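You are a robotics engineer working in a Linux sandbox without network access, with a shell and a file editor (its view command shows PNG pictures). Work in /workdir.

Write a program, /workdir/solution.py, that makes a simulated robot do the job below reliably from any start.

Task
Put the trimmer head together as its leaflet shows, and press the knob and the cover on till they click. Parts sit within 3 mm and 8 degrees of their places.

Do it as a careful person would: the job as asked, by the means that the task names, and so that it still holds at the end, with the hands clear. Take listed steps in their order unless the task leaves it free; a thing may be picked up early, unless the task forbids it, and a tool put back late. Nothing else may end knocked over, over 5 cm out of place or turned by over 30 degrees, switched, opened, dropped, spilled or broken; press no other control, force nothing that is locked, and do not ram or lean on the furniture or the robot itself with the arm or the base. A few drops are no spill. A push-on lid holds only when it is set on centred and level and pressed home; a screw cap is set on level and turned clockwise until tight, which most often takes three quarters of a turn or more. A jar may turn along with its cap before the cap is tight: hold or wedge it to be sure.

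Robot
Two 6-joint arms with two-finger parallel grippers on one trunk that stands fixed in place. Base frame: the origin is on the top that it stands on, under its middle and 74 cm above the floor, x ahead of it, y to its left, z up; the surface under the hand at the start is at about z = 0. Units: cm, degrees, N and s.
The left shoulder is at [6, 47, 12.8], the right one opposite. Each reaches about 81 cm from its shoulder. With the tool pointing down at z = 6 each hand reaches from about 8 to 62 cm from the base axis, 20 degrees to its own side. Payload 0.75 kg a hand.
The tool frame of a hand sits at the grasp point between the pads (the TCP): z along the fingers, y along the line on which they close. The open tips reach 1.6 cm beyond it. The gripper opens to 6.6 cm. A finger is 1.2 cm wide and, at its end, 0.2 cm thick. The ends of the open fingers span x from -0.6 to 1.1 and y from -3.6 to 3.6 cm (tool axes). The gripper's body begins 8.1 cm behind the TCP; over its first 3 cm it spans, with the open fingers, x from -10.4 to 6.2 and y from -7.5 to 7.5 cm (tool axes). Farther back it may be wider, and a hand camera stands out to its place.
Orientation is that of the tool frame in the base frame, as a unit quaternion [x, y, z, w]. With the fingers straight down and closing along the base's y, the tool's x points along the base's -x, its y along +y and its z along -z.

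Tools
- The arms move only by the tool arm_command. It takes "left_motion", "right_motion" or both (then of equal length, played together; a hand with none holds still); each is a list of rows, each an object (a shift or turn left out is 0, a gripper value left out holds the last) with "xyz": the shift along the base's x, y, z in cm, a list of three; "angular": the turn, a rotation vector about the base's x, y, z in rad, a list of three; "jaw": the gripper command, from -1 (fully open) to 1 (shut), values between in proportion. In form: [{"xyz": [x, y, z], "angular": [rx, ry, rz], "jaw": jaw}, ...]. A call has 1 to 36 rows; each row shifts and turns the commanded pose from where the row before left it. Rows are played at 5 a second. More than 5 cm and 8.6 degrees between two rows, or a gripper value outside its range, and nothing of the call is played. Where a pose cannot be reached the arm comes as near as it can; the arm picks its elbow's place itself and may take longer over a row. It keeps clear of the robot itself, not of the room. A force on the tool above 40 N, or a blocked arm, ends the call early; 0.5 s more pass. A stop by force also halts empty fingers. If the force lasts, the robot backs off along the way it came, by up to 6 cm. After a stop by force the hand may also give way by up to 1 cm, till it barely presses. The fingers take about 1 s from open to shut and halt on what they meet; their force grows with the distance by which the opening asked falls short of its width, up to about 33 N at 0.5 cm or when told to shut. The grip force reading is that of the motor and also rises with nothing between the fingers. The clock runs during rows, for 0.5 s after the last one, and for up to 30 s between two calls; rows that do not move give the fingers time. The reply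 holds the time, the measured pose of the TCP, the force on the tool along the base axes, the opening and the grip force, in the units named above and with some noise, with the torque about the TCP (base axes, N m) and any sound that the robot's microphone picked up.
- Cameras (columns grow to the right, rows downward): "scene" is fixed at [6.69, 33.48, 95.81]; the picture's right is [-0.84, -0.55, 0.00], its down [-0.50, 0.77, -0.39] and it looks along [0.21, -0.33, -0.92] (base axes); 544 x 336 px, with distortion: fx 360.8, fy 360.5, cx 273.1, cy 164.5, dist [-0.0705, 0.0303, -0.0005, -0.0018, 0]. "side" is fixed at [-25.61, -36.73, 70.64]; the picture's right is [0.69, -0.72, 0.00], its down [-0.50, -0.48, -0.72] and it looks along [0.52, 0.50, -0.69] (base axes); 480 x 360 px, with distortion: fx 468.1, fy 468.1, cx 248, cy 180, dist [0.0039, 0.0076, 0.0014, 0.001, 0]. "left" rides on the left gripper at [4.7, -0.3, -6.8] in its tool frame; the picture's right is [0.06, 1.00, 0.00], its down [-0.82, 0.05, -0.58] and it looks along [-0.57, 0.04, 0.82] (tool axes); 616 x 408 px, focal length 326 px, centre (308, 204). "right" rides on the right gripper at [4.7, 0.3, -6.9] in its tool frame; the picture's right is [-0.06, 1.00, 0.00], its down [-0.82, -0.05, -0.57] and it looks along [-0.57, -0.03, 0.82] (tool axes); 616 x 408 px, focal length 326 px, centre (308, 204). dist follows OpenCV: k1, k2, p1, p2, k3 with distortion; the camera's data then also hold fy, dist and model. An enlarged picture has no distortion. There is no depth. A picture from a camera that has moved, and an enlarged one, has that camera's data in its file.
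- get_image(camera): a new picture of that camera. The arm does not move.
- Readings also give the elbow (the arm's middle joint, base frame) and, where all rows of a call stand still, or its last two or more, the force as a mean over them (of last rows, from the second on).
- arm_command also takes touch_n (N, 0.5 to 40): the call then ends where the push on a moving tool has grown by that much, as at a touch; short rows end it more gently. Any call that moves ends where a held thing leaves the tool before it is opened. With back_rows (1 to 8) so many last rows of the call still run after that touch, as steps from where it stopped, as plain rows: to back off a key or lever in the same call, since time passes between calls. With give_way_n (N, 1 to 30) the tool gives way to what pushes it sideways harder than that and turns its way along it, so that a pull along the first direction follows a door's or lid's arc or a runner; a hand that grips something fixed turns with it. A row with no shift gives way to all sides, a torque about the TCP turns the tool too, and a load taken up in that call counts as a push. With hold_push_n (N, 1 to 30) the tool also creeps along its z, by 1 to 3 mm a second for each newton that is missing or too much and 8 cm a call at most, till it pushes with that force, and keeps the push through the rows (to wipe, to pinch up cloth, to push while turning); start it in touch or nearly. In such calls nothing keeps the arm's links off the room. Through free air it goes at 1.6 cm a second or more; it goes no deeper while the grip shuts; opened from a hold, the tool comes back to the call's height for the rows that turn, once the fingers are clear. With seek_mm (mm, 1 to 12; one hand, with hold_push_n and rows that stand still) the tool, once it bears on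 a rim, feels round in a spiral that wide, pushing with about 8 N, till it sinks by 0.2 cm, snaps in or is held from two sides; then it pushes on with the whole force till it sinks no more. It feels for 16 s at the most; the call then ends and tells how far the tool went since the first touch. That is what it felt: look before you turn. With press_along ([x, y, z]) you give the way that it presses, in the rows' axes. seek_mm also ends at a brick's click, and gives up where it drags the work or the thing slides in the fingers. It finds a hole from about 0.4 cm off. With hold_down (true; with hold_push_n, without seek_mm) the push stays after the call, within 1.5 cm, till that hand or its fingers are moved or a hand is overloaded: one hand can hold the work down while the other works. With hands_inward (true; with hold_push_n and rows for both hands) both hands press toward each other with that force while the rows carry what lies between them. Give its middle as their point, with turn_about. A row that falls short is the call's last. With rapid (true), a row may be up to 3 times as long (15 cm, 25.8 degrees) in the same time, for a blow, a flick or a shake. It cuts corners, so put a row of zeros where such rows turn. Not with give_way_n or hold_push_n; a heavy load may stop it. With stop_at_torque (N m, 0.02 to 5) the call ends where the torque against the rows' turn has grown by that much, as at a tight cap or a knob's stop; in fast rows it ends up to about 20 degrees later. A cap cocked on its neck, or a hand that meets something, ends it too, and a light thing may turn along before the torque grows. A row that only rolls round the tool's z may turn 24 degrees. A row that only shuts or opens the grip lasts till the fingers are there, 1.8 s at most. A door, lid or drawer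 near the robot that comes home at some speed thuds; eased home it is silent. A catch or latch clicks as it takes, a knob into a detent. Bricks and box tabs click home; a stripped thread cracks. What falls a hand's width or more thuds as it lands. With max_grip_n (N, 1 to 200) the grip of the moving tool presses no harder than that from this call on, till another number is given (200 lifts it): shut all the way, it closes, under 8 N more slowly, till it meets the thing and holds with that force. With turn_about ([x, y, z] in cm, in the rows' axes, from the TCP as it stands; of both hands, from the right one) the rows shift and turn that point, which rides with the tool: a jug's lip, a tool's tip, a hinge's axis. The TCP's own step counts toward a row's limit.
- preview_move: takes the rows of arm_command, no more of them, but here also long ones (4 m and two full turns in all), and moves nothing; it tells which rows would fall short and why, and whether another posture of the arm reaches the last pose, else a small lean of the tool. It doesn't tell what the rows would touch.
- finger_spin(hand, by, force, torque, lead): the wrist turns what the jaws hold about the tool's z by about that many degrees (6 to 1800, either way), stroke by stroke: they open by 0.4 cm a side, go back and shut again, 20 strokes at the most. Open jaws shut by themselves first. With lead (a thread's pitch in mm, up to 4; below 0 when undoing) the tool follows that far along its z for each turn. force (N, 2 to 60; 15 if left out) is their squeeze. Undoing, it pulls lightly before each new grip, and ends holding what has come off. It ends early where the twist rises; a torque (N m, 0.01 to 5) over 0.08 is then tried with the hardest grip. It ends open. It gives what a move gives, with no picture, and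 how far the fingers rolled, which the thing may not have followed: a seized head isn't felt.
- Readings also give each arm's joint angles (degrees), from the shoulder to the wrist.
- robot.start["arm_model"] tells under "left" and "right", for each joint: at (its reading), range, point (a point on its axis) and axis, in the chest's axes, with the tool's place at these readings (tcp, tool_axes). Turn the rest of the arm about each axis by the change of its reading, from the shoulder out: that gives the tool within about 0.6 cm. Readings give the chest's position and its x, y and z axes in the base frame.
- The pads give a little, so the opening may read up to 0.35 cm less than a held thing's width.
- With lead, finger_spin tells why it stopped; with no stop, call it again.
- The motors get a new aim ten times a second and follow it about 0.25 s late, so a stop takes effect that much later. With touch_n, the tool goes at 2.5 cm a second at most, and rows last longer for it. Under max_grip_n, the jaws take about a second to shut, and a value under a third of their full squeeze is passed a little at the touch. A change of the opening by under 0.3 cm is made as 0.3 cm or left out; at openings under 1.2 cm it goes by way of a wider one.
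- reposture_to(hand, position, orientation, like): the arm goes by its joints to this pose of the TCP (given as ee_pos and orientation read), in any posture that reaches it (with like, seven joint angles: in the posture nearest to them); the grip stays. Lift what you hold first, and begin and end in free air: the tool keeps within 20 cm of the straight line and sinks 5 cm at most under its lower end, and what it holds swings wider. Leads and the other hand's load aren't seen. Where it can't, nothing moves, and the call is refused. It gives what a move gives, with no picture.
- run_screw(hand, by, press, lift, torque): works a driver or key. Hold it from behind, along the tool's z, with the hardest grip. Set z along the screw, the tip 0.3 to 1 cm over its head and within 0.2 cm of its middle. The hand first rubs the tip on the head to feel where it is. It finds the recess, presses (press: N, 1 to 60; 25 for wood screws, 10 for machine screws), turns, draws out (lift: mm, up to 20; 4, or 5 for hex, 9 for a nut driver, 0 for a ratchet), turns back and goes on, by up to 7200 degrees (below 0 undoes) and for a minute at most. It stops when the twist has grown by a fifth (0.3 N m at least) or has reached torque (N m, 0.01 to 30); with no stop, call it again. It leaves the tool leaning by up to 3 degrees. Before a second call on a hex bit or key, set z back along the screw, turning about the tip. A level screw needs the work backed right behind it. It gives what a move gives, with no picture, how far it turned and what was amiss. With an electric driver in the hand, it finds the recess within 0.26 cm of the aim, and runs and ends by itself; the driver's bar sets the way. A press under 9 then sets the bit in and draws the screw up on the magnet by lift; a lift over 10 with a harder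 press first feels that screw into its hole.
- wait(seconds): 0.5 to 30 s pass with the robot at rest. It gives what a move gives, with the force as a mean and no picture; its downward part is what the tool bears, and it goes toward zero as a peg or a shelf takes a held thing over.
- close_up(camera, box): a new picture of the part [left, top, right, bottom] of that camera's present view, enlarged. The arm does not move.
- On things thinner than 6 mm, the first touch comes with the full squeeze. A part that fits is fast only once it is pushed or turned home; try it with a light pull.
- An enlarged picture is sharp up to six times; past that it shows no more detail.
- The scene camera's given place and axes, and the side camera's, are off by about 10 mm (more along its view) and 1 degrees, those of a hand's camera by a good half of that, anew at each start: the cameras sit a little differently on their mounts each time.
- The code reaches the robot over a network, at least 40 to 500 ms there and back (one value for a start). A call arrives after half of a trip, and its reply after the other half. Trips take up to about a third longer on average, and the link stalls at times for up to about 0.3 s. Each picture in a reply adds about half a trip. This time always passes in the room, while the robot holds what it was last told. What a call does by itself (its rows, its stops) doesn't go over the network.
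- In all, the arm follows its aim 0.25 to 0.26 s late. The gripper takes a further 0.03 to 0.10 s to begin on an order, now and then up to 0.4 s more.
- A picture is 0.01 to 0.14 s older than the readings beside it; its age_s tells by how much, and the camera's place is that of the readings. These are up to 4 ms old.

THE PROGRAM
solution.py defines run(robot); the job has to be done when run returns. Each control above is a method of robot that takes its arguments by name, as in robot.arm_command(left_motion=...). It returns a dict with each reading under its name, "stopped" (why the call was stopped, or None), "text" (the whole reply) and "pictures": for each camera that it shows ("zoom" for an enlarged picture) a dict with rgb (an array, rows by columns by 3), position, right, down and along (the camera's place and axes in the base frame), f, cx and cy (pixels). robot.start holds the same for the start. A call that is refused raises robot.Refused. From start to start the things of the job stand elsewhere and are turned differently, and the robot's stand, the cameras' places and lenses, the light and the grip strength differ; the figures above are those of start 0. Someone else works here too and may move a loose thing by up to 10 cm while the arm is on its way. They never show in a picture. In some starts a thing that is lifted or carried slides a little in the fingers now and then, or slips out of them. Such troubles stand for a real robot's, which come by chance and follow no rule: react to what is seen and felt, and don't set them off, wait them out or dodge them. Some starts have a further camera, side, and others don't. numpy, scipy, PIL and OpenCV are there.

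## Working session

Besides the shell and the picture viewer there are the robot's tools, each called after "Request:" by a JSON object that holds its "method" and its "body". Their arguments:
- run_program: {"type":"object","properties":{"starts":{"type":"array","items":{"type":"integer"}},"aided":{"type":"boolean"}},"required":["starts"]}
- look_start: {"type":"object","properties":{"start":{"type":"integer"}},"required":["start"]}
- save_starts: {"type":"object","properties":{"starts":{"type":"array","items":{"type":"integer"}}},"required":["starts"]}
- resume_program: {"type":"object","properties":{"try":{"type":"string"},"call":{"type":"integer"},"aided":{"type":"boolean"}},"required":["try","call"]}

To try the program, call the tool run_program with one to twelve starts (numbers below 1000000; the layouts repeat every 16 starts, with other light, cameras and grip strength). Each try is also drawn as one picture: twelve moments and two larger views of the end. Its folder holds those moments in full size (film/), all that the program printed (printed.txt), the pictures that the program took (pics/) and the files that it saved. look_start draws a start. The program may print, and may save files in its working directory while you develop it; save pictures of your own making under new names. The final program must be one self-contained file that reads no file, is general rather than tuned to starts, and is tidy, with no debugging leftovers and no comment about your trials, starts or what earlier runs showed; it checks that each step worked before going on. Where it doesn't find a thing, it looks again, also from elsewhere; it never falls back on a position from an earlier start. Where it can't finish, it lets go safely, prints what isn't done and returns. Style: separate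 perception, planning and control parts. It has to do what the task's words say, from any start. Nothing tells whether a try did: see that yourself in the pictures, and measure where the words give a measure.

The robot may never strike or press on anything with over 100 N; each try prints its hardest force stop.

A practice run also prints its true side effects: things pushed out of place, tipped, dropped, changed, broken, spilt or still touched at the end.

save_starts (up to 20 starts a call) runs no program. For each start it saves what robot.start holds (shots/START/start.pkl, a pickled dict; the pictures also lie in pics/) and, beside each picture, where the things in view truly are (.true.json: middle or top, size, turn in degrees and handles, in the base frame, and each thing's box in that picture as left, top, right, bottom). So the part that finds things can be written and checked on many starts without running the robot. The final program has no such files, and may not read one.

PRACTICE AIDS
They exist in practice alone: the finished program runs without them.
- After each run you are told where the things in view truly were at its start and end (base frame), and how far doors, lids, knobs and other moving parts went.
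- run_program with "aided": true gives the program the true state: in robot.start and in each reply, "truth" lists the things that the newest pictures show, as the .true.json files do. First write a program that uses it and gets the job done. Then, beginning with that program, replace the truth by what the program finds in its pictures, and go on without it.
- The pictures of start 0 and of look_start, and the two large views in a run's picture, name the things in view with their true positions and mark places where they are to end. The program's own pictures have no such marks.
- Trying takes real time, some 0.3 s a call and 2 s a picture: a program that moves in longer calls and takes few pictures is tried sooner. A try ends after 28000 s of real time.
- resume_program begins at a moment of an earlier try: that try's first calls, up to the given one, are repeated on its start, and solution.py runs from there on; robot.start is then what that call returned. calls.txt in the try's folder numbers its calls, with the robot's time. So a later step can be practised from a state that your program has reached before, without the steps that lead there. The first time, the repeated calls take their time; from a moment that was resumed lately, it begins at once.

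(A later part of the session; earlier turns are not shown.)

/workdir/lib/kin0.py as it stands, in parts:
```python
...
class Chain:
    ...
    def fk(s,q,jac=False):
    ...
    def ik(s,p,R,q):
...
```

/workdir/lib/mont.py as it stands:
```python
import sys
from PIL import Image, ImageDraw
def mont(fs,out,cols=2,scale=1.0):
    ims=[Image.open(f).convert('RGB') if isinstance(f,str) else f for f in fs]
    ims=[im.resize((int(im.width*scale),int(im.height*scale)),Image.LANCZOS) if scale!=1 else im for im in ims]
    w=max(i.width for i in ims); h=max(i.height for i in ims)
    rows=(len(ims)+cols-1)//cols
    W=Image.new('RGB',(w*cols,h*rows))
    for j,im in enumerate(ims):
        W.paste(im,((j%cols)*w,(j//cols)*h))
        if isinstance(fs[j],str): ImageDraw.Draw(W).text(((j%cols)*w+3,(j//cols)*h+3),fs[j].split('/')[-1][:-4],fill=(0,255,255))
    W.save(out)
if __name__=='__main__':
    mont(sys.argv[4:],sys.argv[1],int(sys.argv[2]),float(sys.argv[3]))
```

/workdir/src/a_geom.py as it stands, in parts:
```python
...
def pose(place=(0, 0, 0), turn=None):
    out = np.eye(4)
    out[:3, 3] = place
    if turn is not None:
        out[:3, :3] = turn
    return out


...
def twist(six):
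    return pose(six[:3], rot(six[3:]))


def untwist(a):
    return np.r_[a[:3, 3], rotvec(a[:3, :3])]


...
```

```bash
cd /workdir && cat lib/dev.py lib/shapes0.py lib/exp_base.py lib/kin0.py
```

```text
import sys,glob,pickle,json,os
sys.path.insert(0,'/workdir/lib')
from PIL import Image, ImageDraw
from mont import mont
for f in sorted(glob.glob('/workdir/src/*.py')):
    exec(compile(open(f).read(),f,'exec'))
np.set_printoptions(precision=3,suppress=True,linewidth=170)
def overlay(pic,items,label='',crop=None,scale=1):
    im=Image.fromarray(pic.rgb)
    if scale!=1: im=im.resize((im.width*scale,im.height*scale),Image.BICUBIC)
    d=ImageDraw.Draw(im)
    for shape,place,screens in items:
        o=Outline(pic,shape,place,screens,spacing=5/scale)
        if not len(o): continue
        o.search(5); m,t=o.misses(place,1.2)
        for (u,v),w in zip((o.pixels+.5)*scale-.5,t):
            d.point([(round(u),round(v)),(round(u)+1,round(v))],fill=(0,255,0) if w>0.4 else (255,0,255))
    if crop is not None: im=im.crop([c*scale for c in crop]); d=ImageDraw.Draw(im)
    d.text((3,14),label,fill=(0,255,255))
    return im
def lastrun(): return sorted(glob.glob('/workdir/runs/*'))[-1]
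def rundir(n): return glob.glob(f'/workdir/runs/{n:03d}_*')[0] if isinstance(n,int) else '/workdir/runs/'+n
def views(n):
    """groups of pictures taken from one spot in an experiment log"""
    L=pickle.load(open(rundir(n)+'/log.pkl','rb')); out=[]; st=None; cur=None; truth=None
    for e in L:
        if 'left_ee_pos' in e['r']: st=e['r']; cur=None
        if e['name'] in('get_image','close_up'):
            cam=e['kw']['camera']; p=Picture(list(e['pics'].values())[0])
            if cur is None or cur['cam']!=cam:
                cur=dict(cam=cam,pics=[],st=st,tag=e.get('tag',''),start=L[0]['r'],truth=e['r'].get('truth')); out.append(cur)
            cur['pics'].append(p)
    return out
def bundle(make,params,items,free,rounds=(3,2,1.2,1.0,1.0),verbose=True):
    """items: dicts with pics, place, screens. Fits shape parameters and the poses."""
    params=dict(params); free=list(free); p0=np.array([params[k] for k in free])
    for sigma in rounds:
        cache={}
        def get(kw):
            key=str(kw)
            if key not in cache: cache[key]=(make(**params,**kw),[make(**{**params,k:params[k]+1e-3},**kw) for k in free])
            return cache[key]
        outs=[]
        for it in items:
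            os_=[]
            for p in it['pics']:
                shape,shapes=get(getattr(p,'kw',{}))
                eye=inv(it['place'])[:3,3]; s0=shape.segments(eye); ds=[(s.segments(eye)-s0)/1e-3 for s in shapes]
                o=Outline(p,shape,it['place'],it.get('screens'),spacing=3)
                if not len(o): continue
                o.search(3*sigma+2); o.base=o.points.copy()
                o.D=np.stack([d[o.index,0]*(1-o.share)+d[o.index,1]*o.share for d in ds],-1); os_.append(o)
            outs.append(os_)
        x=np.zeros(len(free)); n=len(free)
        for _ in range(12):
            N=n+6*len(items); H=np.eye(N)*1e-1; g=np.zeros(N); H[:n,:n]+=np.eye(n)*30; g[:n]+=30*(p0-np.array([params[k] for k in free])-x)
            for i,(it,os_) in enumerate(zip(items,outs)):
                idx=np.r_[np.arange(n),n+6*i+np.arange(6)]
                if 'spread' in it:
                    S=np.diag(1/np.array(it['spread'])**2); H[np.ix_(idx[n:],idx[n:])]+=S; g[idx[n:]]+=S@untwist(inv(it['place'])@it['prior'])
                for o in os_:
                    o.points=o.base+o.D@x
                    m,t=o.misses(it['place'],sigma); J=o.jacobian(it['place'])
                    J=np.column_stack([np.einsum('ij,ijk->ik',J[:,:3],o.D),J])
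                    H[np.ix_(idx,idx)]+=(J.T*t)@J; g[idx]+=(J.T*t)@m
            d=np.linalg.solve(H,g)*1.3; x+=d[:n]
            for i,it in enumerate(items): it['place']=it['place']@twist(d[n+6*i:n+6*i+6])
        for k,v in zip(free,x): params[k]+=v
    sd=np.sqrt(np.diag(np.linalg.inv(H)))[:n]
    for it,os_ in zip(items,outs):
        it['share']=np.concatenate([o.misses(it['place'],1.2)[1] for o in os_]).mean() if os_ else 0
    if verbose:
        print('  '.join(f'{k}={params[k]:.3f}({s*1000:.0f})' for k,s in zip(free,sd))); print('shares',np.round([it['share'] for it in items],2))
    return params
def housing_shape(R=5.2,r=4.8,H=3.8,floor=0.4,fo=5.05,fi=4.65,fw=1.24,fwi=1.19,sw=0.78,sz=2.0,nw=1.1,nz=3.0,af=1.3,hz=1.7,tr=0.5,tz=1.85,inside=True):
    s=Shape()
    for sx in (1,-1):
        for sy in (1,-1):
            def arc(rad,flat,w):
                a=np.linspace(np.arctan2(w,flat),np.arccos(nw/rad),14)
                pts=polar(rad,a); pts[0]=(flat,w)
                return np.vstack([[(flat,sw)],pts])*(sx,sy)
            o,i=arc(R,fo,fw),arc(r,fi,fwi)
            s.line(lifted(np.vstack([o,i[::-1]]),H),closed=True)
            s.strip(lifted(o,H),lifted(i,H)); s.strip(lifted(o,H),lifted(o,0)); s.strip(lifted(i,H),lifted(i,floor))
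            s.line(lifted(o,0))
            if inside: s.line(lifted(i,floor))
            so,si=np.array([(fo,0),(fo,sw)])*(sx,sy),np.array([(fi,0),(fi,sw)])*(sx,sy)
            no=polar(R,np.linspace(np.pi/2,np.arccos(nw/R),4))*(sx,sy); ni=polar(r,np.linspace(np.pi/2,np.arccos(nw/r),4))*(sx,sy)
            for a,b,z in((so,si,sz),(no,ni,nz)):
                s.line(lifted(np.vstack([a,b[::-1]]),z)); s.line(lifted(a,0))
                if inside: s.line(lifted(b,floor))
                s.strip(lifted(a,z),lifted(b,z)); s.strip(lifted(a,z),lifted(a,0)); s.strip(lifted(b,z),lifted(b,floor))
                e=[a[-1],b[-1]]; s.strip(lifted(e,z),lifted(e,H))
                for p in e: s.line([[*p,z],[*p,H]])
    s.turned([(0,floor),(fi+0.2,floor)],[])
    s.flanks.append((R,0,R,nz))
    if inside:
        hexa=polar(af/np.sqrt(3),np.arange(6)*60*DEG)
        s.prism(lifted(hexa,floor),lifted(hexa,hz),lines=False); s.line(lifted(hexa,hz),closed=True)
        s.turned([(af/2,hz),(tr,tz),(0,tz)],[1])
    return s
HP=dict(R=5.2,r=4.8,H=3.8,floor=0.4,fo=5.05,fi=4.65,fw=1.24,fwi=1.19,sw=0.78,sz=2.0,nw=1.1,nz=3.0,af=1.3,hz=1.7,tr=0.5,tz=1.85)
HP.update(r=4.8,H=3.8,floor=0.4,fo=5.05,fi=4.65,fw=1.24,fwi=1.19,sw=0.74,sz=2.0,nw=1.06,nz=2.9,af=1.5,hz=1.4,tr=0.6,tz=1.55)
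def rounded(hw,H,c,n=4):
    pts=[]
    for k,(cy,cz) in enumerate([(hw-c,H-c),(c-hw,H-c),(c-hw,c),(hw-c,c)]):
        pts.append(polar(c,(k+np.linspace(0,1,n))*np.pi/2)+(cy,cz))
    return np.vstack(pts)
def eyelet_shape(t=0.5,g=0.25,w=1.0,ww=0.7,H=1.8,c=0.15,cw=0.1,hr=0.3,hz=0.9):
    s=Shape()
    o=rounded(w,H,c); at=lambda x,p: np.column_stack([np.full(len(p),x),p])
    for sx in(1,-1):
        s.prism(at(sx*g,o),at(sx*t,o),corners=[])
        s.line(at(sx*(t+0.001),polar(hr,np.arange(24)*15*DEG)+(0,hz)),closed=True)
    o=rounded(ww,H,cw)
    s.prism(at(-g,o),at(g,o),corners=[0,3,4,7,8,11,12,15][:0])
    for sy in(1,-1):
        s.line([(-g,sy*(ww-cw*.3),H-cw*.3),(g,sy*(ww-cw*.3),H-cw*.3)])
    return s
EP=dict(t=0.5,g=0.25,w=1.0,ww=0.7,H=1.8,c=0.15,cw=0.1,hr=0.3,hz=0.9)
def knob_shape(R=2.6,fz=0.25,r=2.2,H=2.8,rt=2.0,cz=2.0):
    s=Shape(); s.turned([(0,0),(R,0),(R,fz),(r,fz),(r,cz),(rt,H),(0,H)],[1,2,3,4,5],[1,3,4]); return s
KP=dict(R=2.6,fz=0.25,r=2.2,H=2.8,rt=2.0,cz=2.0)
def spool_shape(R=4.15,z1=0.25,z2=2.3,z3=2.55,r=1.6,H=4.3,rt=1.45,cz=4.1,rl=3.7):
    s=Shape(); s.turned([(0,0),(R,0),(R,z1),(rl,z1),(rl,z2),(R,z2),(R,z3),(r,z3),(r,cz),(rt,H),(0,H)],[1,2,5,6,7,8,9],[1,3,5,7]); return s
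SP=dict(R=4.15,z1=0.25,z2=2.3,z3=2.55,r=1.6,H=4.3,rt=1.45,cz=4.1,rl=3.7)
def cover_shape(R=5.2,z0=0.9,z1=1.3,ro=2.65,ri=2.3,H=2.6,pw=0.7,p0=4.0,p1=5.1,pz=1.36):
    s=Shape(); s.turned([(ri,z0),(R,z0),(R,z1),(ro,z1),(ro,H),(ri,H),(ri,z0)],[0,1,2,3,4,5],[1,3])
    for sx in(1,-1):
        s.line(lifted([(sx*p1,pw),(sx*p0,pw),(sx*p0,-pw),(sx*p1,-pw)],pz))
    return s
CP=dict(R=5.2,z0=0.9,z1=1.3,ro=2.65,ri=2.3,H=2.6,pw=0.7,p0=4.0,p1=5.1,pz=1.36)
def hub_shape(R=1.3,ri=1.1,H=2.2,fz=1.3):
    s=Shape(); s.turned([(0,0),(R,0),(R,H),(ri,H),(ri,fz),(0,fz)],[1,2,3,4],[1]); return s
UP_=dict(R=1.3,ri=1.1,H=2.2,fz=1.3)
def finger_shape(w=6.6,y0=0.0,ky=0.03,zt=1.6,xa=0.75,ka=0.3,xb=-0.35,kb=0.3,t0=0.15,kt=0.35,xh=0.2,zh=0.0,kha=0.3,khb=0.3,L=4.0):
    s=Shape()
    for sy in(1,-1):
        def sec(d,ka_=None):
            y=w/2+y0+ky*d; t=t0+kt*d
            return np.array([(xa+ka*d,y,zt-d),(xb-kb*d,y,zt-d),(xb-kb*d,y+t,zt-d),(xa+ka*d,y+t,zt-d)])*(1,sy,1)
        a,b,c=sec(0),sec(L),sec(6.0)
        s.prism(a,b,lines=False); s.line(a,closed=True)
        s.line([a[0],b[0]]); s.line([a[3],b[3]]); s.line([a[1],c[1]])
        P=lambda x,z:(x,sy*(w/2+y0+ky*(zt-z)-0.002),z)
        s.line([P(xh+kha*2.2,zh-2.2),P(xh,zh),P(xh-khb*4,zh-4)])
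    return s
FP=dict(y0=0.0,ky=0.03,zt=1.6,xa=0.75,ka=0.3,xb=-0.35,kb=0.3,t0=0.15,kt=0.35,xh=0.2,zh=0.0,kha=0.3,khb=0.3)
def tool_of(st,side): return pose(st[side+'_ee_pos'],Rotation.from_quat(st[side+'_orientation']).as_matrix())
def sym_finger(w=6.6,hw=0.47,k=0.4,kh=0.25,khb=0.25,y0=0,ky=0.03,t0=0.1,kt=0.3,zh=-0.2):
    return finger_shape(w=w,y0=y0,ky=ky,zt=1.6,xa=hw,ka=k,xb=-hw,kb=k,t0=t0,kt=kt,xh=0,zh=zh,kha=kh,khb=khb)
SF=dict(hw=0.47,k=0.3,kh=0.2,khb=0.2,y0=0,ky=0.03,t0=0.1,kt=0.3,zh=-0.2)
SF.update(hw=0.501,k=0.278,kh=0.285,khb=0.277,y0=-0.027,ky=0.099,t0=0.161,kt=0.358,zh=-0.163)
GF=pose((0.25,0,1.6),rot([0,4.4*DEG,0]))@pose((0,0,-1.6))
def fingers(w):
    s=sym_finger(w=w,**SF)
    b=Shape()
    for sy in(1,-1):
        def sec(d,hx,y0,y1): return np.array([(hx,y0,1.6-d),(-hx,y0,1.6-d),(-hx,y1,1.6-d),(hx,y1,1.6-d)])*(1,sy,1)
        y=w/2
        b.prism(sec(4,1.62,y+.37,y+1.97),sec(4.9,1.9,y+.45,y+2.5),lines=False)
        b.prism(sec(4.9,1.9,y+.45,y+2.5),sec(5.5,2.8,y+.5,y+2.8),lines=False)
        b.prism(sec(5.5,2.8,y+.5,y+2.8),sec(7.5,2.9,y+.6,y+2.8),lines=False)
    s.faces=apply(GF,np.vstack([s.faces,b.faces])); s.creases=apply(GF,s.creases)
    return s
def calib_fingers(pics,ws,M):
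    c=[]
    p=pics[0]; S=fingers(ws[0])
    for dz in(-1.2,-.8,-.4,0,.4,.8,1.2):
        for dx in (-1.2,-.8,-.4,0,.4,.8,1.2):
            for dy in (-.8,-.4,0,.4,.8):
                pl=inv(M)@pose((dx,dy,dz))
                o=Outline(p,S,pl,spacing=12); sh,sc=o.best_shift(5,3); c.append((sc,slid(p,pl,sh,[0,0,0])))
    c.sort(key=lambda a:-a[0])
    fs=[fit_edges([p],S,pl,inv(M),[1,1,1,.02,.02,.02],sigmas=(4,2.5,1.2)) for _,pl in c[:6]]
    f=max(fs,key=lambda f:f.share)
    for q,w in zip(pics,ws): q.kw=dict(w=w)
    it=dict(pics=pics,place=f.place); bundle(lambda z,w: fingers(w),{'z':0},[it],['z'],rounds=(2,1.2,1),verbose=False)
    return inv(it['place']),it['share']
def locate(pics,S,guess,pivot,reach,yaws=(0,),scales=(1,),spread=(2,2,2,.1,.1,.1),screens=None,blur=3,keep=3):
    p=pics[0]; c=[]
    for yaw in yaws:
        for k in scales:
            pl=guess@upright(0,0,0,yaw); pl[:3,3]+=apply(pl,pivot)*(k-1)
            o=Outline(p,S,pl,screens,spacing=8)
            if len(o)<10: continue
            sh,sc=o.best_shift(reach,blur); c.append((sc,slid(p,pl,sh,pivot)))
    c.sort(key=lambda a:-a[0])
    fs=[fit_edges([p],S,pl,pl,spread,screens,sigmas=(5,3,2,1.2)) for _,pl in c[:keep]]
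    if not fs: return None
    f=max(fs,key=lambda f:f.share)
    if len(pics)>1: f=fit_edges(pics,S,f.place,f.place,spread,screens,sigmas=(4,2,1.2))
    return f
HP.update(af=1.48,hz=1.38,tr=0.6,tz=1.56)
import numpy as np, pickle, time
from scipy.spatial.transform import Rotation as Rot
LOG=[]
def down(yaw=0.0, pitch=0.0):
    # tool pointing down; yaw about base z ; pitch>0 leans the fingers forward (away from camera side)
    return Rot.from_euler('z',yaw,degrees=True)*Rot.from_quat([0,1,0,0])*Rot.from_euler('y',-pitch,degrees=True)
class Bot:
    def __init__(s,robot):
        s.robot=robot; s.st=robot.start; s.log=[]; s.npic=0
        s.arm={k:Arm(s,k) for k in('left','right')}
        s.rec('start',{},robot.start)
    def rec(s,name,kw,r):
        d={k:v for k,v in r.items() if k not in('pictures',)}
        s.log.append(dict(name=name,kw=kw,r=d,cmd={k:(a.cp.copy(),a.cr.as_quat()) for k,a in s.arm.items()},pics=r.get('pictures')))
    def call(s,name,**kw):
        r=getattr(s.robot,name)(**kw)
        if 'left_ee_pos' in r: s.st=r
        s.rec(name,kw,r); return r
    def pic(s,cam,tag=''):
        r=s.call('get_image',camera=cam); s.log[-1]['tag']=tag; return r['pictures'][cam]
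    def zoom(s,cam,box,tag=''):
        r=s.call('close_up',camera=cam,box=[int(round(b)) for b in box]); s.log[-1]['tag']=tag; return r['pictures']['zoom']
    def save(s):
        pickle.dump(s.log,open('log.pkl','wb'))
class Arm:
    def __init__(s,bot,side):
        s.bot=bot; s.side=side
        s.cp=s.p; s.cr=s.r; s.jaw=-1
    @property
    def p(s): return np.array(s.bot.st[s.side+'_ee_pos'])
    @property
    def r(s): return Rot.from_quat(s.bot.st[s.side+'_orientation'])
    def cmd(s,rows,**kw):
        for row in rows:
            s.cp=s.cp+np.array(row.get('xyz',[0,0,0])); s.cr=Rot.from_rotvec(row.get('angular',[0,0,0]))*s.cr
        r=s.bot.call('arm_command',**{s.side+'_motion':rows},**kw)
        ex=extra(r)
        if ex: print('   !',ex)
        if 'out of reach' in r['text'] or r['stopped']: s.cp=s.p; s.cr=s.r
        return r
    def goto(s,p,r=None,step=3.0,ang=7.0,jaw=None,**kw):
        p=np.array(p,float); r=s.cr if r is None else r
        d=p-s.cp; w=(r*s.cr.inv()).as_rotvec()
        n=int(max(1,np.ceil(np.linalg.norm(d)/step),np.ceil(np.degrees(np.linalg.norm(w))/ang)))
        row={'xyz':(d/n).tolist(),'angular':(w/n).tolist()}
        if jaw is not None: row['jaw']=jaw
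        while n>36:
            s.cmd([row]*36,**kw); n-=36
        return s.cmd([row]*n,**kw)
    def show(s,tag=''):
        r=s.bot.st; side=s.side
        print(tag,'t',r['clock'],'p',r[side+'_ee_pos'],'err',np.round(s.p-s.cp,2),np.round(np.degrees((s.r*s.cr.inv()).as_rotvec()),1),'F',r[side+'_contact_force'],'w',r[side+'_gripper_width'],r[side+'_gripper_force'],'stop',r['stopped'])
    def look(s,pt,beyond,yaw,pitch,side_off=0.0):
        r=down(yaw,pitch)
        return s.goto(np.array(pt)-r.apply([side_off,0,beyond]),r)
def proj(pic,p):
    d=np.array(p)-pic['position']
    z=d@pic['along']; return np.array([pic['cx']+pic['f']*(d@pic['right'])/z, pic['cy']+pic['f']*(d@pic['down'])/z]),z
def box_at(uv,w):
    h=w*408/616
    u=np.clip(uv[0],w/2,616-w/2); v=np.clip(uv[1],h/2,408-h/2)
    return [u-w/2,v-h/2,u+w/2,v+h/2]

def extra(r):
    return [l for l in r['text'].split('\n') if not any(l.startswith(k) for k in ['clock','left_','right_','chest','left joints','right joints'])]
import numpy as np
from scipy.spatial.transform import Rotation as Rot
def rotm(w): return Rot.from_rotvec(w).as_matrix()
def rotv(R): return Rot.from_matrix(R).as_rotvec()
class Chain:
    def __init__(s,start,side):
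        m=start['arm_model'][side]; s.use=[0,1,3,4,5,6]
        o=np.array(start['chest position'])
        s.at=np.radians(m['at'])[s.use]; s.pt=np.array(m['point'])[s.use]+o
        ax=np.array(m['axis'])[s.use]; s.ax=ax/np.linalg.norm(ax,axis=1)[:,None]
        s.tcp=np.array(m['tcp'])+o
        u,_,vt=np.linalg.svd(np.array(m['tool_axes']).T); s.R0=u@vt
        s.lim=np.radians(m['range'])[s.use]
    def fk(s,q,jac=False):
        R=np.eye(3); t=np.zeros(3); A=[];P=[]
        for i in range(6):
            A.append(R@s.ax[i]); P.append(R@s.pt[i]+t)
            Ri=rotm(s.ax[i]*(q[i]-s.at[i])); t=t+R@(s.pt[i]-Ri@s.pt[i]); R=R@Ri
        p=R@s.tcp+t; R=R@s.R0
        if not jac: return p,R
        A=np.array(A);P=np.array(P)
        return p,R,np.vstack([np.cross(A,p-P).T,A.T]),P
    def ik(s,p,R,q):
        q=np.array(q,float)
        for _ in range(50):
            p0,R0,J,_=s.fk(q,True)
            e=np.r_[p-p0,rotv(R@R0.T)]
            d=np.linalg.solve(J,e); d*=min(1,0.3/max(1e-9,abs(d).max())); q+=d
            if abs(d).max()<1e-7: break
        return q
```

```bash
cd /workdir && cat tmp/k1.py; sed -n '/^def run/,$p' solution.py; python3 -c "
import pickle
s=pickle.load(open('shots/0/start.pkl','rb'))
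print(s['arm_model']); print([k for k in s])
"
```

```text
exec(open('/workdir/lib/dev.py').read()); exec(open('/workdir/lib/shapes0.py').read())
S=housing_shape(**HP); data={}; ims=[]
for run in ['010_start0','010_start8','010_start14']:
    V=views(run)
    for side in('right','left'):
        F=[v for v in V if v['cam']==side and v['tag']=='F']
        M0=inv(tool_of(F[1]['st'],side))@F[1]['pics'][0].told
        M,sh=calib_fingers([F[1]['pics'][0],F[0]['pics'][0]],[6.6,3.3],M0); print(run,side,sh,untwist(inv(M0)@M))
        scr=apply(inv(M),fingers(6.6).faces); rec=[]
        t=[t for t in V[0]['start']['truth'] if 'housing' in t['name']][0]; W=upright(*t['centre'][:2],0,t['yaw']*DEG)
        for v in V:
            if v['cam']==side and v['tag']=='H':
                p=v['pics'][0]; T=tool_of(v['st'],side)
                f=locate([p],S,inv(T@M)@W,[0,0,2],60,yaws=(-.05,0,.05),scales=(.96,1,1.04),screens=scr)
                if f is None: continue
                Tt=W@inv(f.place)@inv(M)
                rec.append(dict(st=v['st'],T=T,place=f.place,share=f.share,n=f.count,info=f.information,told=p.told))
                if run=='010_start8': print('  ',round(f.share,2),f.count,np.array(v['st'][side+'_joint angles'])[[0,1,3,4,5,6]],Tt[:3,3]-T[:3,3],rotvec(Tt[:3,:3]@T[:3,:3].T)/DEG)
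        data[run,side]=dict(M=M,W=W,rec=rec,start={k:v for k,v in V[0]['start'].items()})
pickle.dump(data,open('tmp/k1.pkl','wb'))
def run(robot):
    B=Bot(robot); R=B.arm['right']; L=B.arm['left']
    rng=np.random.default_rng(1)
    def truth(name):
        r=B.call('get_image',camera='scene')
        return [t for t in r['truth'] if t['name']==name]
    try:
        for side,sg in(('right',-1),('left',1)):
            A=B.arm[side]; O=B.arm['left' if sg<0 else 'right']; C=Chain(robot.start,side)
            O.goto(O.cp*[1,1,0]+[0,0,25]); O.goto([30,-sg*45,25],down())
            A.goto(A.cp*[1,1,0]+[0,0,25]); A.goto([30,sg*45,25],down())
            for jaw in (0,-1):
                A.cmd([{'jaw':jaw}]*5); B.pic(side,'F')
            for name,tag,n in(('trimmer head housing','H',22),('spool cover','C',8),('wound spool','S',8)):
                t=truth(name)
                if not t: continue
                h=np.array(t[0]['centre']); k=0; tries=0; first=True
                while k<n and tries<3000:
                    tries+=1
                    yaw=-sg*45+rng.uniform(-130,130); d=rng.uniform(6,14)
                    r=Rot.from_rotvec(np.r_[rng.normal(size=2)*(0.25 if k%2 else 0.03),0])*down(yaw)
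                    p=h-r.apply([-0.25*d+rng.normal()*1.0,rng.normal()*1.0,d])
                    q=np.radians([50,15,75,0,90,0]); q[5]=np.radians(45+sg*yaw)
                    q=C.ik(p,r.as_matrix(),q); qd=np.degrees(q)
                    if np.linalg.norm(C.fk(q)[0]-p)>0.01 or qd[0]>74 or qd[2]<30 or qd[2]>150 or abs(qd[5])>165 or abs(qd[3])>60 or qd[4]>120 or qd[4]<25 or p[2]<7.5 or p[0]>42: continue
                    if first:
                        A.goto(A.cp*[1,1,0]+[0,0,20]); first=False
                    A.goto((A.cp+p)/2+[0,0,2],down(-sg*45)); A.goto(p,r); k+=1
                    A.cmd([{}]*2)
                    B.pic(side,tag)
            A.goto(A.cp*[1,1,0]+[0,0,22])
    finally:
        B.save()
{'left': {'at': [41.93, 12.79, 0.0, 75.74, 0.05, 92.63, 41.73], 'range': [[-175.0, 175.0], [-104.0, 70.0], [0.0, 0.0], [2.0, 178.0], [-175.0, 175.0], [-105.0, 126.0], [-175.0, 175.0]], 'point': [[6.0, 47.0, -4.8], [6.0, 47.0, 0.0], [6.0, 47.0, 0.0], [15.26, 38.68, 27.94], [30.14, 25.32, 28.45], [37.57, 18.64, 28.71], [37.41, 18.78, 18.24]], 'axis': [[0.0, 0.0, -1.0], [0.6683, 0.7439, 0.0], [0.0, 0.0, 0.0], [0.6683, 0.7439, 0.0], [-0.7437, 0.668, -0.0256], [0.6683, 0.7439, -0.0008], [0.0157, -0.013, 0.9998]], 'slides': [False, False, False, False, False, False, False], 'tcp': [37.27, 18.9, 8.74], 'tool_axes': [[-0.9999, 0.0027, 0.015], [0.0028, 0.9999, 0.013], [-0.0149, 0.013, -0.9998]]}, 'right': {'at': [51.47, 14.64, 0.0, 67.43, 0.06, 99.09, 51.05], 'range': [[-175.0, 175.0], [-104.0, 70.0], [0.0, 0.0], [2.0, 178.0], [-175.0, 175.0], [-105.0, 126.0], [-175.0, 175.0]], 'point': [[6.0, -47.0, -4.8], [6.0, -47.0, 0.0], [6.0, -47.0, 0.0], [14.31, -36.56, 27.53], [26.65, -21.07, 30.28], [32.82, -13.32, 31.66], [32.68, -13.48, 21.19]], 'axis': [[0.0, 0.0, 1.0],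 [-0.7823, 0.6229, 0.0], [0.0, 0.0, 0.0], [-0.7823, 0.6229, 0.0], [0.617, 0.7748, 0.1379], [-0.7824, 0.6228, 0.0011], [-0.0135, -0.0152, -0.9998]], 'slides': [False, False, False, False, False, False, False], 'tcp': [32.56, -13.62, 11.69], 'tool_axes': [[-0.9999, -0.0066, 0.0128], [-0.0068, 0.9999, -0.0151], [-0.0127, -0.0152, -0.9998]]}}
['stopped', 'text', 'clock', 'left_ee_pos', 'left_orientation', 'left_contact_force', 'left_ft_torque', 'left_gripper_width', 'left_gripper_force', 'left_joint angles', 'left_elbow', 'right_ee_pos', 'right_orientation', 'right_contact_force', 'right_ft_torque', 'right_gripper_width', 'right_gripper_force', 'right_joint angles', 'right_elbow', 'chest position', 'chest axes', 'pictures', 'arm_model']
```

View /workdir/start0/pics/000_scene.png

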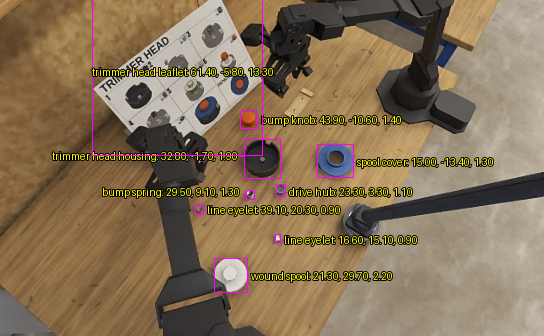

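View /workdir/tmp/scenes0.png

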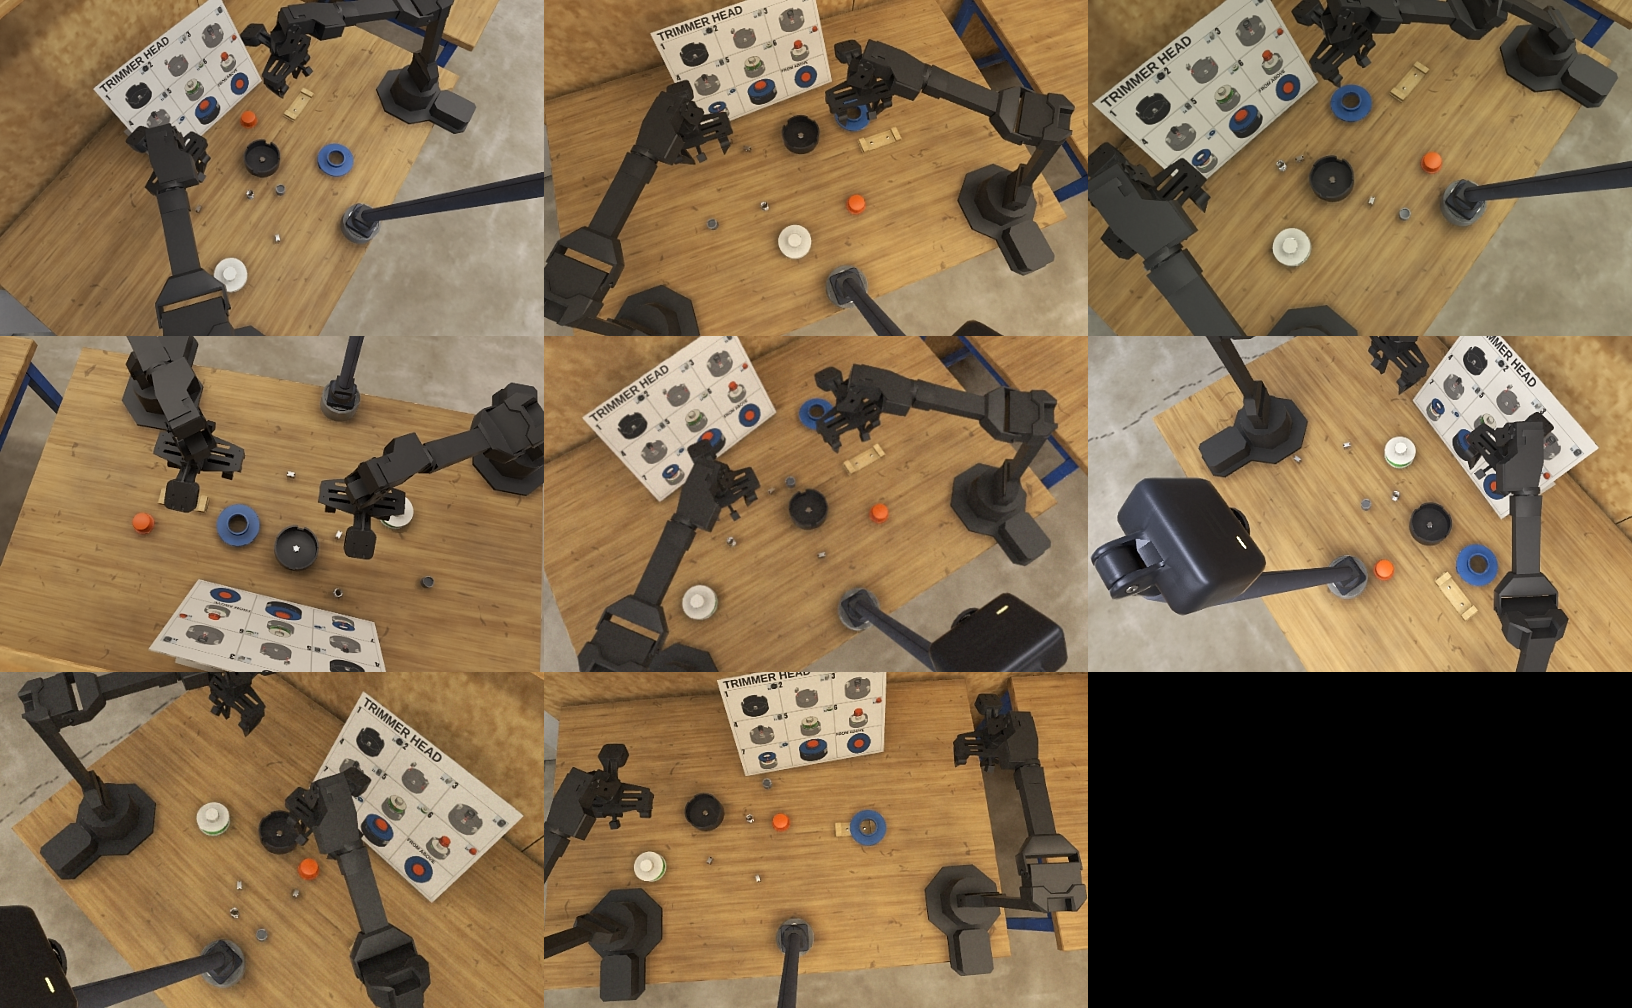

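```bash
cd /workdir && cat > tmp/k2.py <<'EOF'
exec(open('/workdir/lib/dev.py').read()); exec(open('/workdir/lib/shapes0.py').read()); exec(open('/workdir/lib/kin0.py').read())
from scipy.optimize import least_squares
import __main__
data=pickle.load(open('tmp/k1.pkl','rb'))
def gravity(C,q):
    p,R,J,P=C.fk(q,True)
    # lever arms (horizontal) for joints 1,2,4: rough masses
    pts=[((P[1]+P[2])/2,0.8,1),((P[2]+P[3])/2,0.35,2),(P[3],0.4,3),((P[4]+P[5])/2,0.12,4),(P[5]+(p-P[5])*0.2,0.9,5)]
    tau=np.zeros(6)
    for c,m,k in pts:
        for j in range(k+1):
            tau[j]+=J[3:,j]@np.cross(c-P[j],[0,0,-m*9.8])/100
    return tau
for key,d in data.items():
    run,side=key; C=Chain(d['start'],side); rec=[r for r in d['rec'] if r['share']>0.7]
    Q=[np.radians(r['st'][side+'_joint angles'])[C.use] for r in rec]
    Q=[C.ik(r['T'][:3,3],r['T'][:3,:3],q) for r,q in zip(rec,Q)]
    G=[gravity(C,q) for q in Q]
    def res(x,mode,raw=False):
        off=x[:6]; M=d['M']@twist(x[6:12]); W=d['W']@twist(x[12:18]); fl=x[18:24]; sc=x[24:30]; out=[]; R=[]
        for r,q,g in zip(rec,Q,G):
            p,Rm=C.fk(q+off+fl*g+sc*(q-np.mean(Q,0))); e=untwist(inv(r['place'])@inv(pose(p,Rm)@M)@W)
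            R.append(np.r_[e[:3],e[3:]/DEG]); out.append(e/np.array([.1,.1,.1,.005,.005,.005]))
        if raw: return np.array(R)
        s=np.r_[[.1]*6,mode[0],mode[1],mode[2],mode[3]]
        return np.r_[np.concatenate(out),x/s]
    z=[1e-6]*6
    print(key,len(rec))
    for nm,mode in(('off',([.05]*3+[.004]*3,z,z,z)),('off+M',([1]*3+[.05]*3,z,z,z)),('off+W',([.05]*3+[.004]*3,[1]*3+[.05]*3,z,z)),('off+flex',([.05]*3+[.004]*3,z,[.05]*6,z)),('off+flex+W',([.05]*3+[.004]*3,[1]*3+[.05]*3,[.05]*6,z)),('all',([1]*3+[.05]*3,[1]*3+[.05]*3,[.05]*6,[.05]*6))):
        s=least_squares(res,np.zeros(30),args=(mode,),x_scale='jac',method='lm'); x=s.x
        print(f'  {nm:10s} rms',res(x,mode,True).std(0).round(2),'off',(x[:6]/DEG).round(1),'M',x[6:9].round(2),(x[9:12]/DEG).round(1),'W',x[12:15].round(2),(x[15:18]/DEG).round(1),'fl',(x[18:24]/DEG).round(1)[1:5],'sc',x[24:].round(3) if nm=='all' else '')
EOF
python3 tmp/k2.py
```

```text
('010_start0', 'right') 22
  off        rms [0.03 0.03 0.03 0.17 0.09 0.1 ] off [ 0.3 -0.4  0.5 -0.1 -0.8 -1. ] M [ 0.   -0.09 -0.1 ] [-0.   0.1  0. ] W [-0.  0. -0.] [-0.  0.  0.] fl [ 0. -0.  0. -0.] sc 
  off+M      rms [0.02 0.02 0.03 0.16 0.09 0.11] off [ 0.3 -0.3  0.4 -0.1 -0.9 -0.8] M [-0.01 -0.09 -0.2 ] [-0.1  0.2 -0.1] W [-0.  0.  0.] [-0.  0.  0.] fl [ 0. -0.  0. -0.] sc 
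  off+W      rms [0.03 0.02 0.02 0.14 0.08 0.1 ] off [ 0.2 -0.2  0.  -0.2 -0.9 -1.7] M [-0.01 -0.1  -0.08] [-0.   0.1  0.1] W [-0.14  0.25  0.06] [0.3 0.2 0.6] fl [-0.  0.  0.  0.] sc 
  off+flex   rms [0.03 0.03 0.02 0.15 0.12 0.11] off [ 0.3 -0.8  1.  -0.1 -0.8 -1. ] M [ 0.   -0.1  -0.08] [-0.   0.1  0.1] W [ 0.  0. -0.] [-0.  0.  0.] fl [ 0.  -0.1  0.4  0.1] sc 
  off+flex+W rms [0.03 0.02 0.02 0.14 0.08 0.11] off [ 0.2  0.2  0.7 -0.2 -0.8 -1.7] M [-0.01 -0.1  -0.08] [-0.   0.1  0.1] W [-0.03  0.15 -0.33] [-0.1 -0.2  0.6] fl [ 0.  -0.2  0.3  0.3] sc 
  all        rms [0.02 0.02 0.01 0.12 0.08 0.08] off [ 0.2  0.3 -0.1 -0.1 -0.8 -1.4] M [-0.06 -0.12 -0.16] [-0.1  0.3 -0.2] W [-0.17  0.28 -0.15] [0.1 0.1 0.7] fl [ 0.  -0.1  0.1  0.4] sc [-0.004  0.003  0.006 -0.001  0.008  0.001]
('010_start0', 'left') 22
  off        rms [0.05 0.04 0.03 0.19 0.26 0.12] off [-0.7  0.4 -1.2  0.8  2.7  0.2] M [ 0.05 -0.03 -0.09] [ 0.2 -0.  -0.1] W [-0. -0. -0.] [ 0. -0.  0.] fl [-0.  0. -0.  0.] sc 
  off+M      rms [0.04 0.05 0.03 0.19 0.26 0.11] off [-0.7  0.5 -1.2  0.8  2.5  0.2] M [ 0.07  0.04 -0.28] [ 0.1 -0.1 -0.2] W [-0. -0. -0.] [ 0. -0.  0.] fl [-0.  0. -0.  0.] sc 
  off+W      rms [0.03 0.03 0.02 0.13 0.12 0.1 ] off [-0.4 -0.  -0.5  0.6  2.2  1.6] M [ 0.01 -0.07 -0.05] [ 0.2 -0.1 -0.1] W [-0.02 -0.16 -0.09] [ 0.4 -0.2  1. ] fl [-0.  0. -0.  0.] sc 
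  off+flex   rms [0.05 0.03 0.03 0.18 0.25 0.14] off [-0.7  0.3 -4.   0.8  2.8  0.2] M [ 0.04 -0.05 -0.08] [ 0.2 -0.  -0.1] W [-0. -0. -0.] [ 0. -0.  0.] fl [ 0.   0.6 -0.   0.3] sc 
  off+flex+W rms [0.03 0.03 0.02 0.13 0.11 0.1 ] off [-0.4  0.2 -1.5  0.6  2.2  1.6] M [ 0.01 -0.07 -0.05] [ 0.2 -0.1 -0.1] W [ 0.07 -0.13 -0.12] [ 0.4 -0.2  1. ] fl [-0.   0.2 -0.1  0.1] sc 
  all        rms [0.02 0.01 0.01 0.14 0.1  0.08] off [-0.4  0.7 -2.   0.6  2.2  1.3] M [-0.01 -0.07 -0.15] [ 0.1  0.1 -0.4] W [ 0.11 -0.12 -0.15] [ 0.4 -0.2  1.1] fl [-0.   0.2 -0.2  0.5] sc [-0.002  0.004  0.004 -0.003  0.008  0.001]
('010_start8', 'right') 22
  off        rms [0.03 0.04 0.04 0.12 0.1  0.09] off [ 0.5 -0.2  0.5 -0.6 -1.1  4.1] M [ 0.   -0.1  -0.08] [-0.   0.   0.1] W [ 0. -0.  0.] [ 0. -0.  0.] fl [ 0. -0.  0. -0.] sc 
  off+M      rms [0.02 0.03 0.03 0.1  0.11 0.09] off [ 0.5 -0.1  0.4 -0.6 -1.   3.3] M [ 0.06 -0.11 -0.15] [-0.1 -0.4  0.7] W [ 0. -0.  0.] [ 0. -0.  0.] fl [ 0. -0.  0. -0.] sc 
  off+W      rms [0.03 0.02 0.02 0.12 0.1  0.08] off [ 0.3  0.4  0.1 -0.3 -1.2  3.9] M [-0.01 -0.09 -0.07] [-0.   0.1  0.1] W [ 0.15 -0.13 -0.28] [ 0.3 -0.2  0.1] fl [ 0. -0.  0. -0.] sc 
  off+flex   rms [0.03 0.03 0.03 0.12 0.12 0.09] off [ 0.5 -0.8  0.1 -0.6 -1.1  4.1] M [ 0.   -0.09 -0.07] [-0.   0.1  0.1] W [ 0. -0.  0.] [ 0. -0.  0.] fl [ 0.1  0.1  0.2 -0.4] sc 
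  off+flex+W rms [0.02 0.02 0.02 0.12 0.1  0.08] off [ 0.3  0.3  0.1 -0.3 -1.1  3.9] M [-0.01 -0.09 -0.07] [-0.   0.1  0.1] W [ 0.08 -0.08 -0.42] [ 0.4 -0.   0.1] fl [ 0.   0.   0.1 -0. ] sc 
  all        rms [0.01 0.01 0.01 0.1  0.1  0.06] off [ 0.3  0.6 -0.2 -0.3 -1.1  3.1] M [ 0.04 -0.08 -0.19] [-0.1 -0.4  0.7] W [ 0.14 -0.13 -0.23] [ 0.3 -0.2  0.1] fl [-0.   0.  -0.2  0. ] sc [-0.002  0.003  0.004 -0.003  0.004  0.001]
('010_start8', 'left') 21
  off        rms [0.02 0.03 0.03 0.17 0.13 0.07] off [-2.4 -0.7  0.7  5.7  0.6 -0.3] M [ 0.03 -0.09 -0.05] [ 0.1 -0.1 -0.1] W [-0. -0.  0.] [ 0. -0.  0.] fl [ 0. -0.  0.  0.] sc 
  off+M      rms [0.02 0.03 0.03 0.16 0.13 0.07] off [-2.4 -0.6  0.6  5.7  0.7 -0.2] M [ 0.05 -0.13 -0.07] [-0.  -0.2 -0.1] W [-0. -0.  0.] [ 0. -0.  0.] fl [ 0. -0.  0.  0.] sc 
  off+W      rms [0.02 0.02 0.02 0.16 0.12 0.07] off [-2.3 -0.4  0.2  5.9  0.8  0.2] M [ 0.02 -0.08 -0.06] [ 0.1 -0.1 -0.1] W [-0.16  0.07 -0.  ] [ 0.1 -0.   0.3] fl [0. 0. 0. 0.] sc 
  off+flex   rms [0.02 0.03 0.02 0.18 0.12 0.07] off [-2.4 -1.1  0.5  5.7  0.6 -0.3] M [ 0.03 -0.1  -0.05] [ 0.1 -0.1 -0.1] W [-0. -0.  0.] [ 0. -0.  0.] fl [0.  0.  0.2 0.1] sc 
  off+flex+W rms [0.02 0.02 0.02 0.16 0.12 0.06] off [-2.3 -0.2  0.5  5.8  0.9  0.2] M [ 0.02 -0.09 -0.06] [ 0.1 -0.1 -0.1] W [-0.08  0.1  -0.24] [ 0.3 -0.3  0.3] fl [ 0.  -0.1  0.2  0.4] sc 
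  all        rms [0.02 0.02 0.02 0.14 0.12 0.06] off [-2.3 -0.4  0.3  5.8  1.   0.1] M [ 0.03 -0.14 -0.07] [ 0.  -0.1 -0.1] W [-0.1   0.09 -0.3 ] [ 0.3 -0.3  0.3] fl [ 0.1 -0.1 -0.1  0.4] sc [ 0.    -0.001  0.003 -0.005  0.001  0.   ]
('010_start14', 'right') 22
  off        rms [0.05 0.02 0.03 0.15 0.15 0.11] off [ 1.5 -0.1  0.3 -2.4 -1.7  2.7] M [ 0.02 -0.09 -0.1 ] [ 0.1  0.1 -0. ] W [-0. -0. -0.] [-0. -0.  0.] fl [ 0. -0.  0. -0.] sc 
  off+M      rms [0.03 0.03 0.03 0.15 0.14 0.12] off [ 1.5  0.   0.3 -2.4 -1.7  2.2] M [ 0.08 -0.08 -0.21] [-0.  -0.3  0.4] W [-0. -0.  0.] [ 0. -0.  0.] fl [ 0. -0.  0. -0.] sc 
  off+W      rms [0.03 0.02 0.02 0.12 0.1  0.12] off [ 1.3 -0.3 -0.  -2.4 -1.8  1.8] M [-0.   -0.1  -0.08] [0.  0.1 0. ] W [-0.22 -0.25  0.33] [-0.6  0.1  0.7] fl [-0. -0.  0. -0.] sc 
  off+flex   rms [0.03 0.02 0.03 0.16 0.11 0.11] off [ 1.5 -0.5  0.6 -2.4 -1.7  2.7] M [ 0.02 -0.1  -0.08] [ 0.1  0.1 -0. ] W [-0.  0. -0.] [-0. -0.  0.] fl [ 0.  -0.1  0.5 -0.2] sc 
  off+flex+W rms [0.03 0.02 0.02 0.12 0.09 0.12] off [ 1.3 -0.1  0.7 -2.4 -1.8  1.8] M [-0.   -0.1  -0.07] [0.1 0.1 0. ] W [-0.16 -0.05 -0.07] [-0.1 -0.   0.7] fl [ 0.  -0.1  0.4 -0. ] sc 
  all        rms [0.02 0.01 0.01 0.12 0.07 0.11] off [ 1.3 -0.8 -0.3 -2.4 -1.5  1.4] M [ 0.02 -0.16 -0.07] [-0.  -0.1  0.3] W [-0.21 -0.21  0.11] [-0.3  0.   0.7] fl [ 0.1 -0.  -0.1  0. ] sc [ 0.    -0.001  0.009 -0.007  0.006 -0.   ]
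('010_start14', 'left') 22
  off        rms [0.06 0.06 0.06 0.09 0.08 0.19] off [-0.3 -1.   1.   2.1 -0.8  2.7] M [ 0.02 -0.12 -0.04] [ 0. -0. -0.] W [-0.  0.  0.] [-0. -0.  0.] fl [ 0. -0.  0. -0.] sc 
  off+M      rms [0.06 0.06 0.06 0.09 0.09 0.17] off [-0.3 -1.   0.8  2.1 -0.6  2.2] M [-0.01 -0.22  0.03] [-0.   0.3 -0.5] W [-0.  0.  0.] [-0. -0.  0.] fl [ 0. -0.  0. -0.] sc 
  off+W      rms [0.02 0.03 0.01 0.09 0.08 0.09] off [-0.  -0.3 -0.7  1.6 -0.3  2.8] M [ 0.   -0.09 -0.07] [ 0.  0. -0.] W [-0.38  0.36  0.27] [-0.2  0.6 -0.3] fl [-0.  0.  0.  0.] sc 
  off+flex   rms [0.04 0.05 0.04 0.09 0.12 0.18] off [-0.3 -1.2  4.5  2.1 -0.8  2.7] M [ 0.03 -0.12 -0.02] [ 0.  0. -0.] W [-0.  0.  0.] [-0. -0.  0.] fl [ 0.  -0.8  0.4  0.1] sc 
  off+flex+W rms [0.02 0.03 0.01 0.09 0.07 0.08] off [-0.1  0.1  0.4  1.6 -0.2  2.7] M [ 0.01 -0.09 -0.07] [ 0.  0. -0.] W [-0.33  0.3   0.01] [-0.4  0.4 -0.3] fl [-0.  -0.3  0.2  0.5] sc 
  all        rms [0.01 0.02 0.01 0.08 0.07 0.08] off [-0.1 -0.1  0.2  1.6 -0.2  2.2] M [-0.04 -0.12 -0.11] [-0.   0.3 -0.4] W [-0.36  0.34  0.08] [-0.3  0.4 -0.3] fl [ 0.  -0.3  0.1  0.5] sc [-0.001 -0.     0.002 -0.001  0.002 -0.   ]
```

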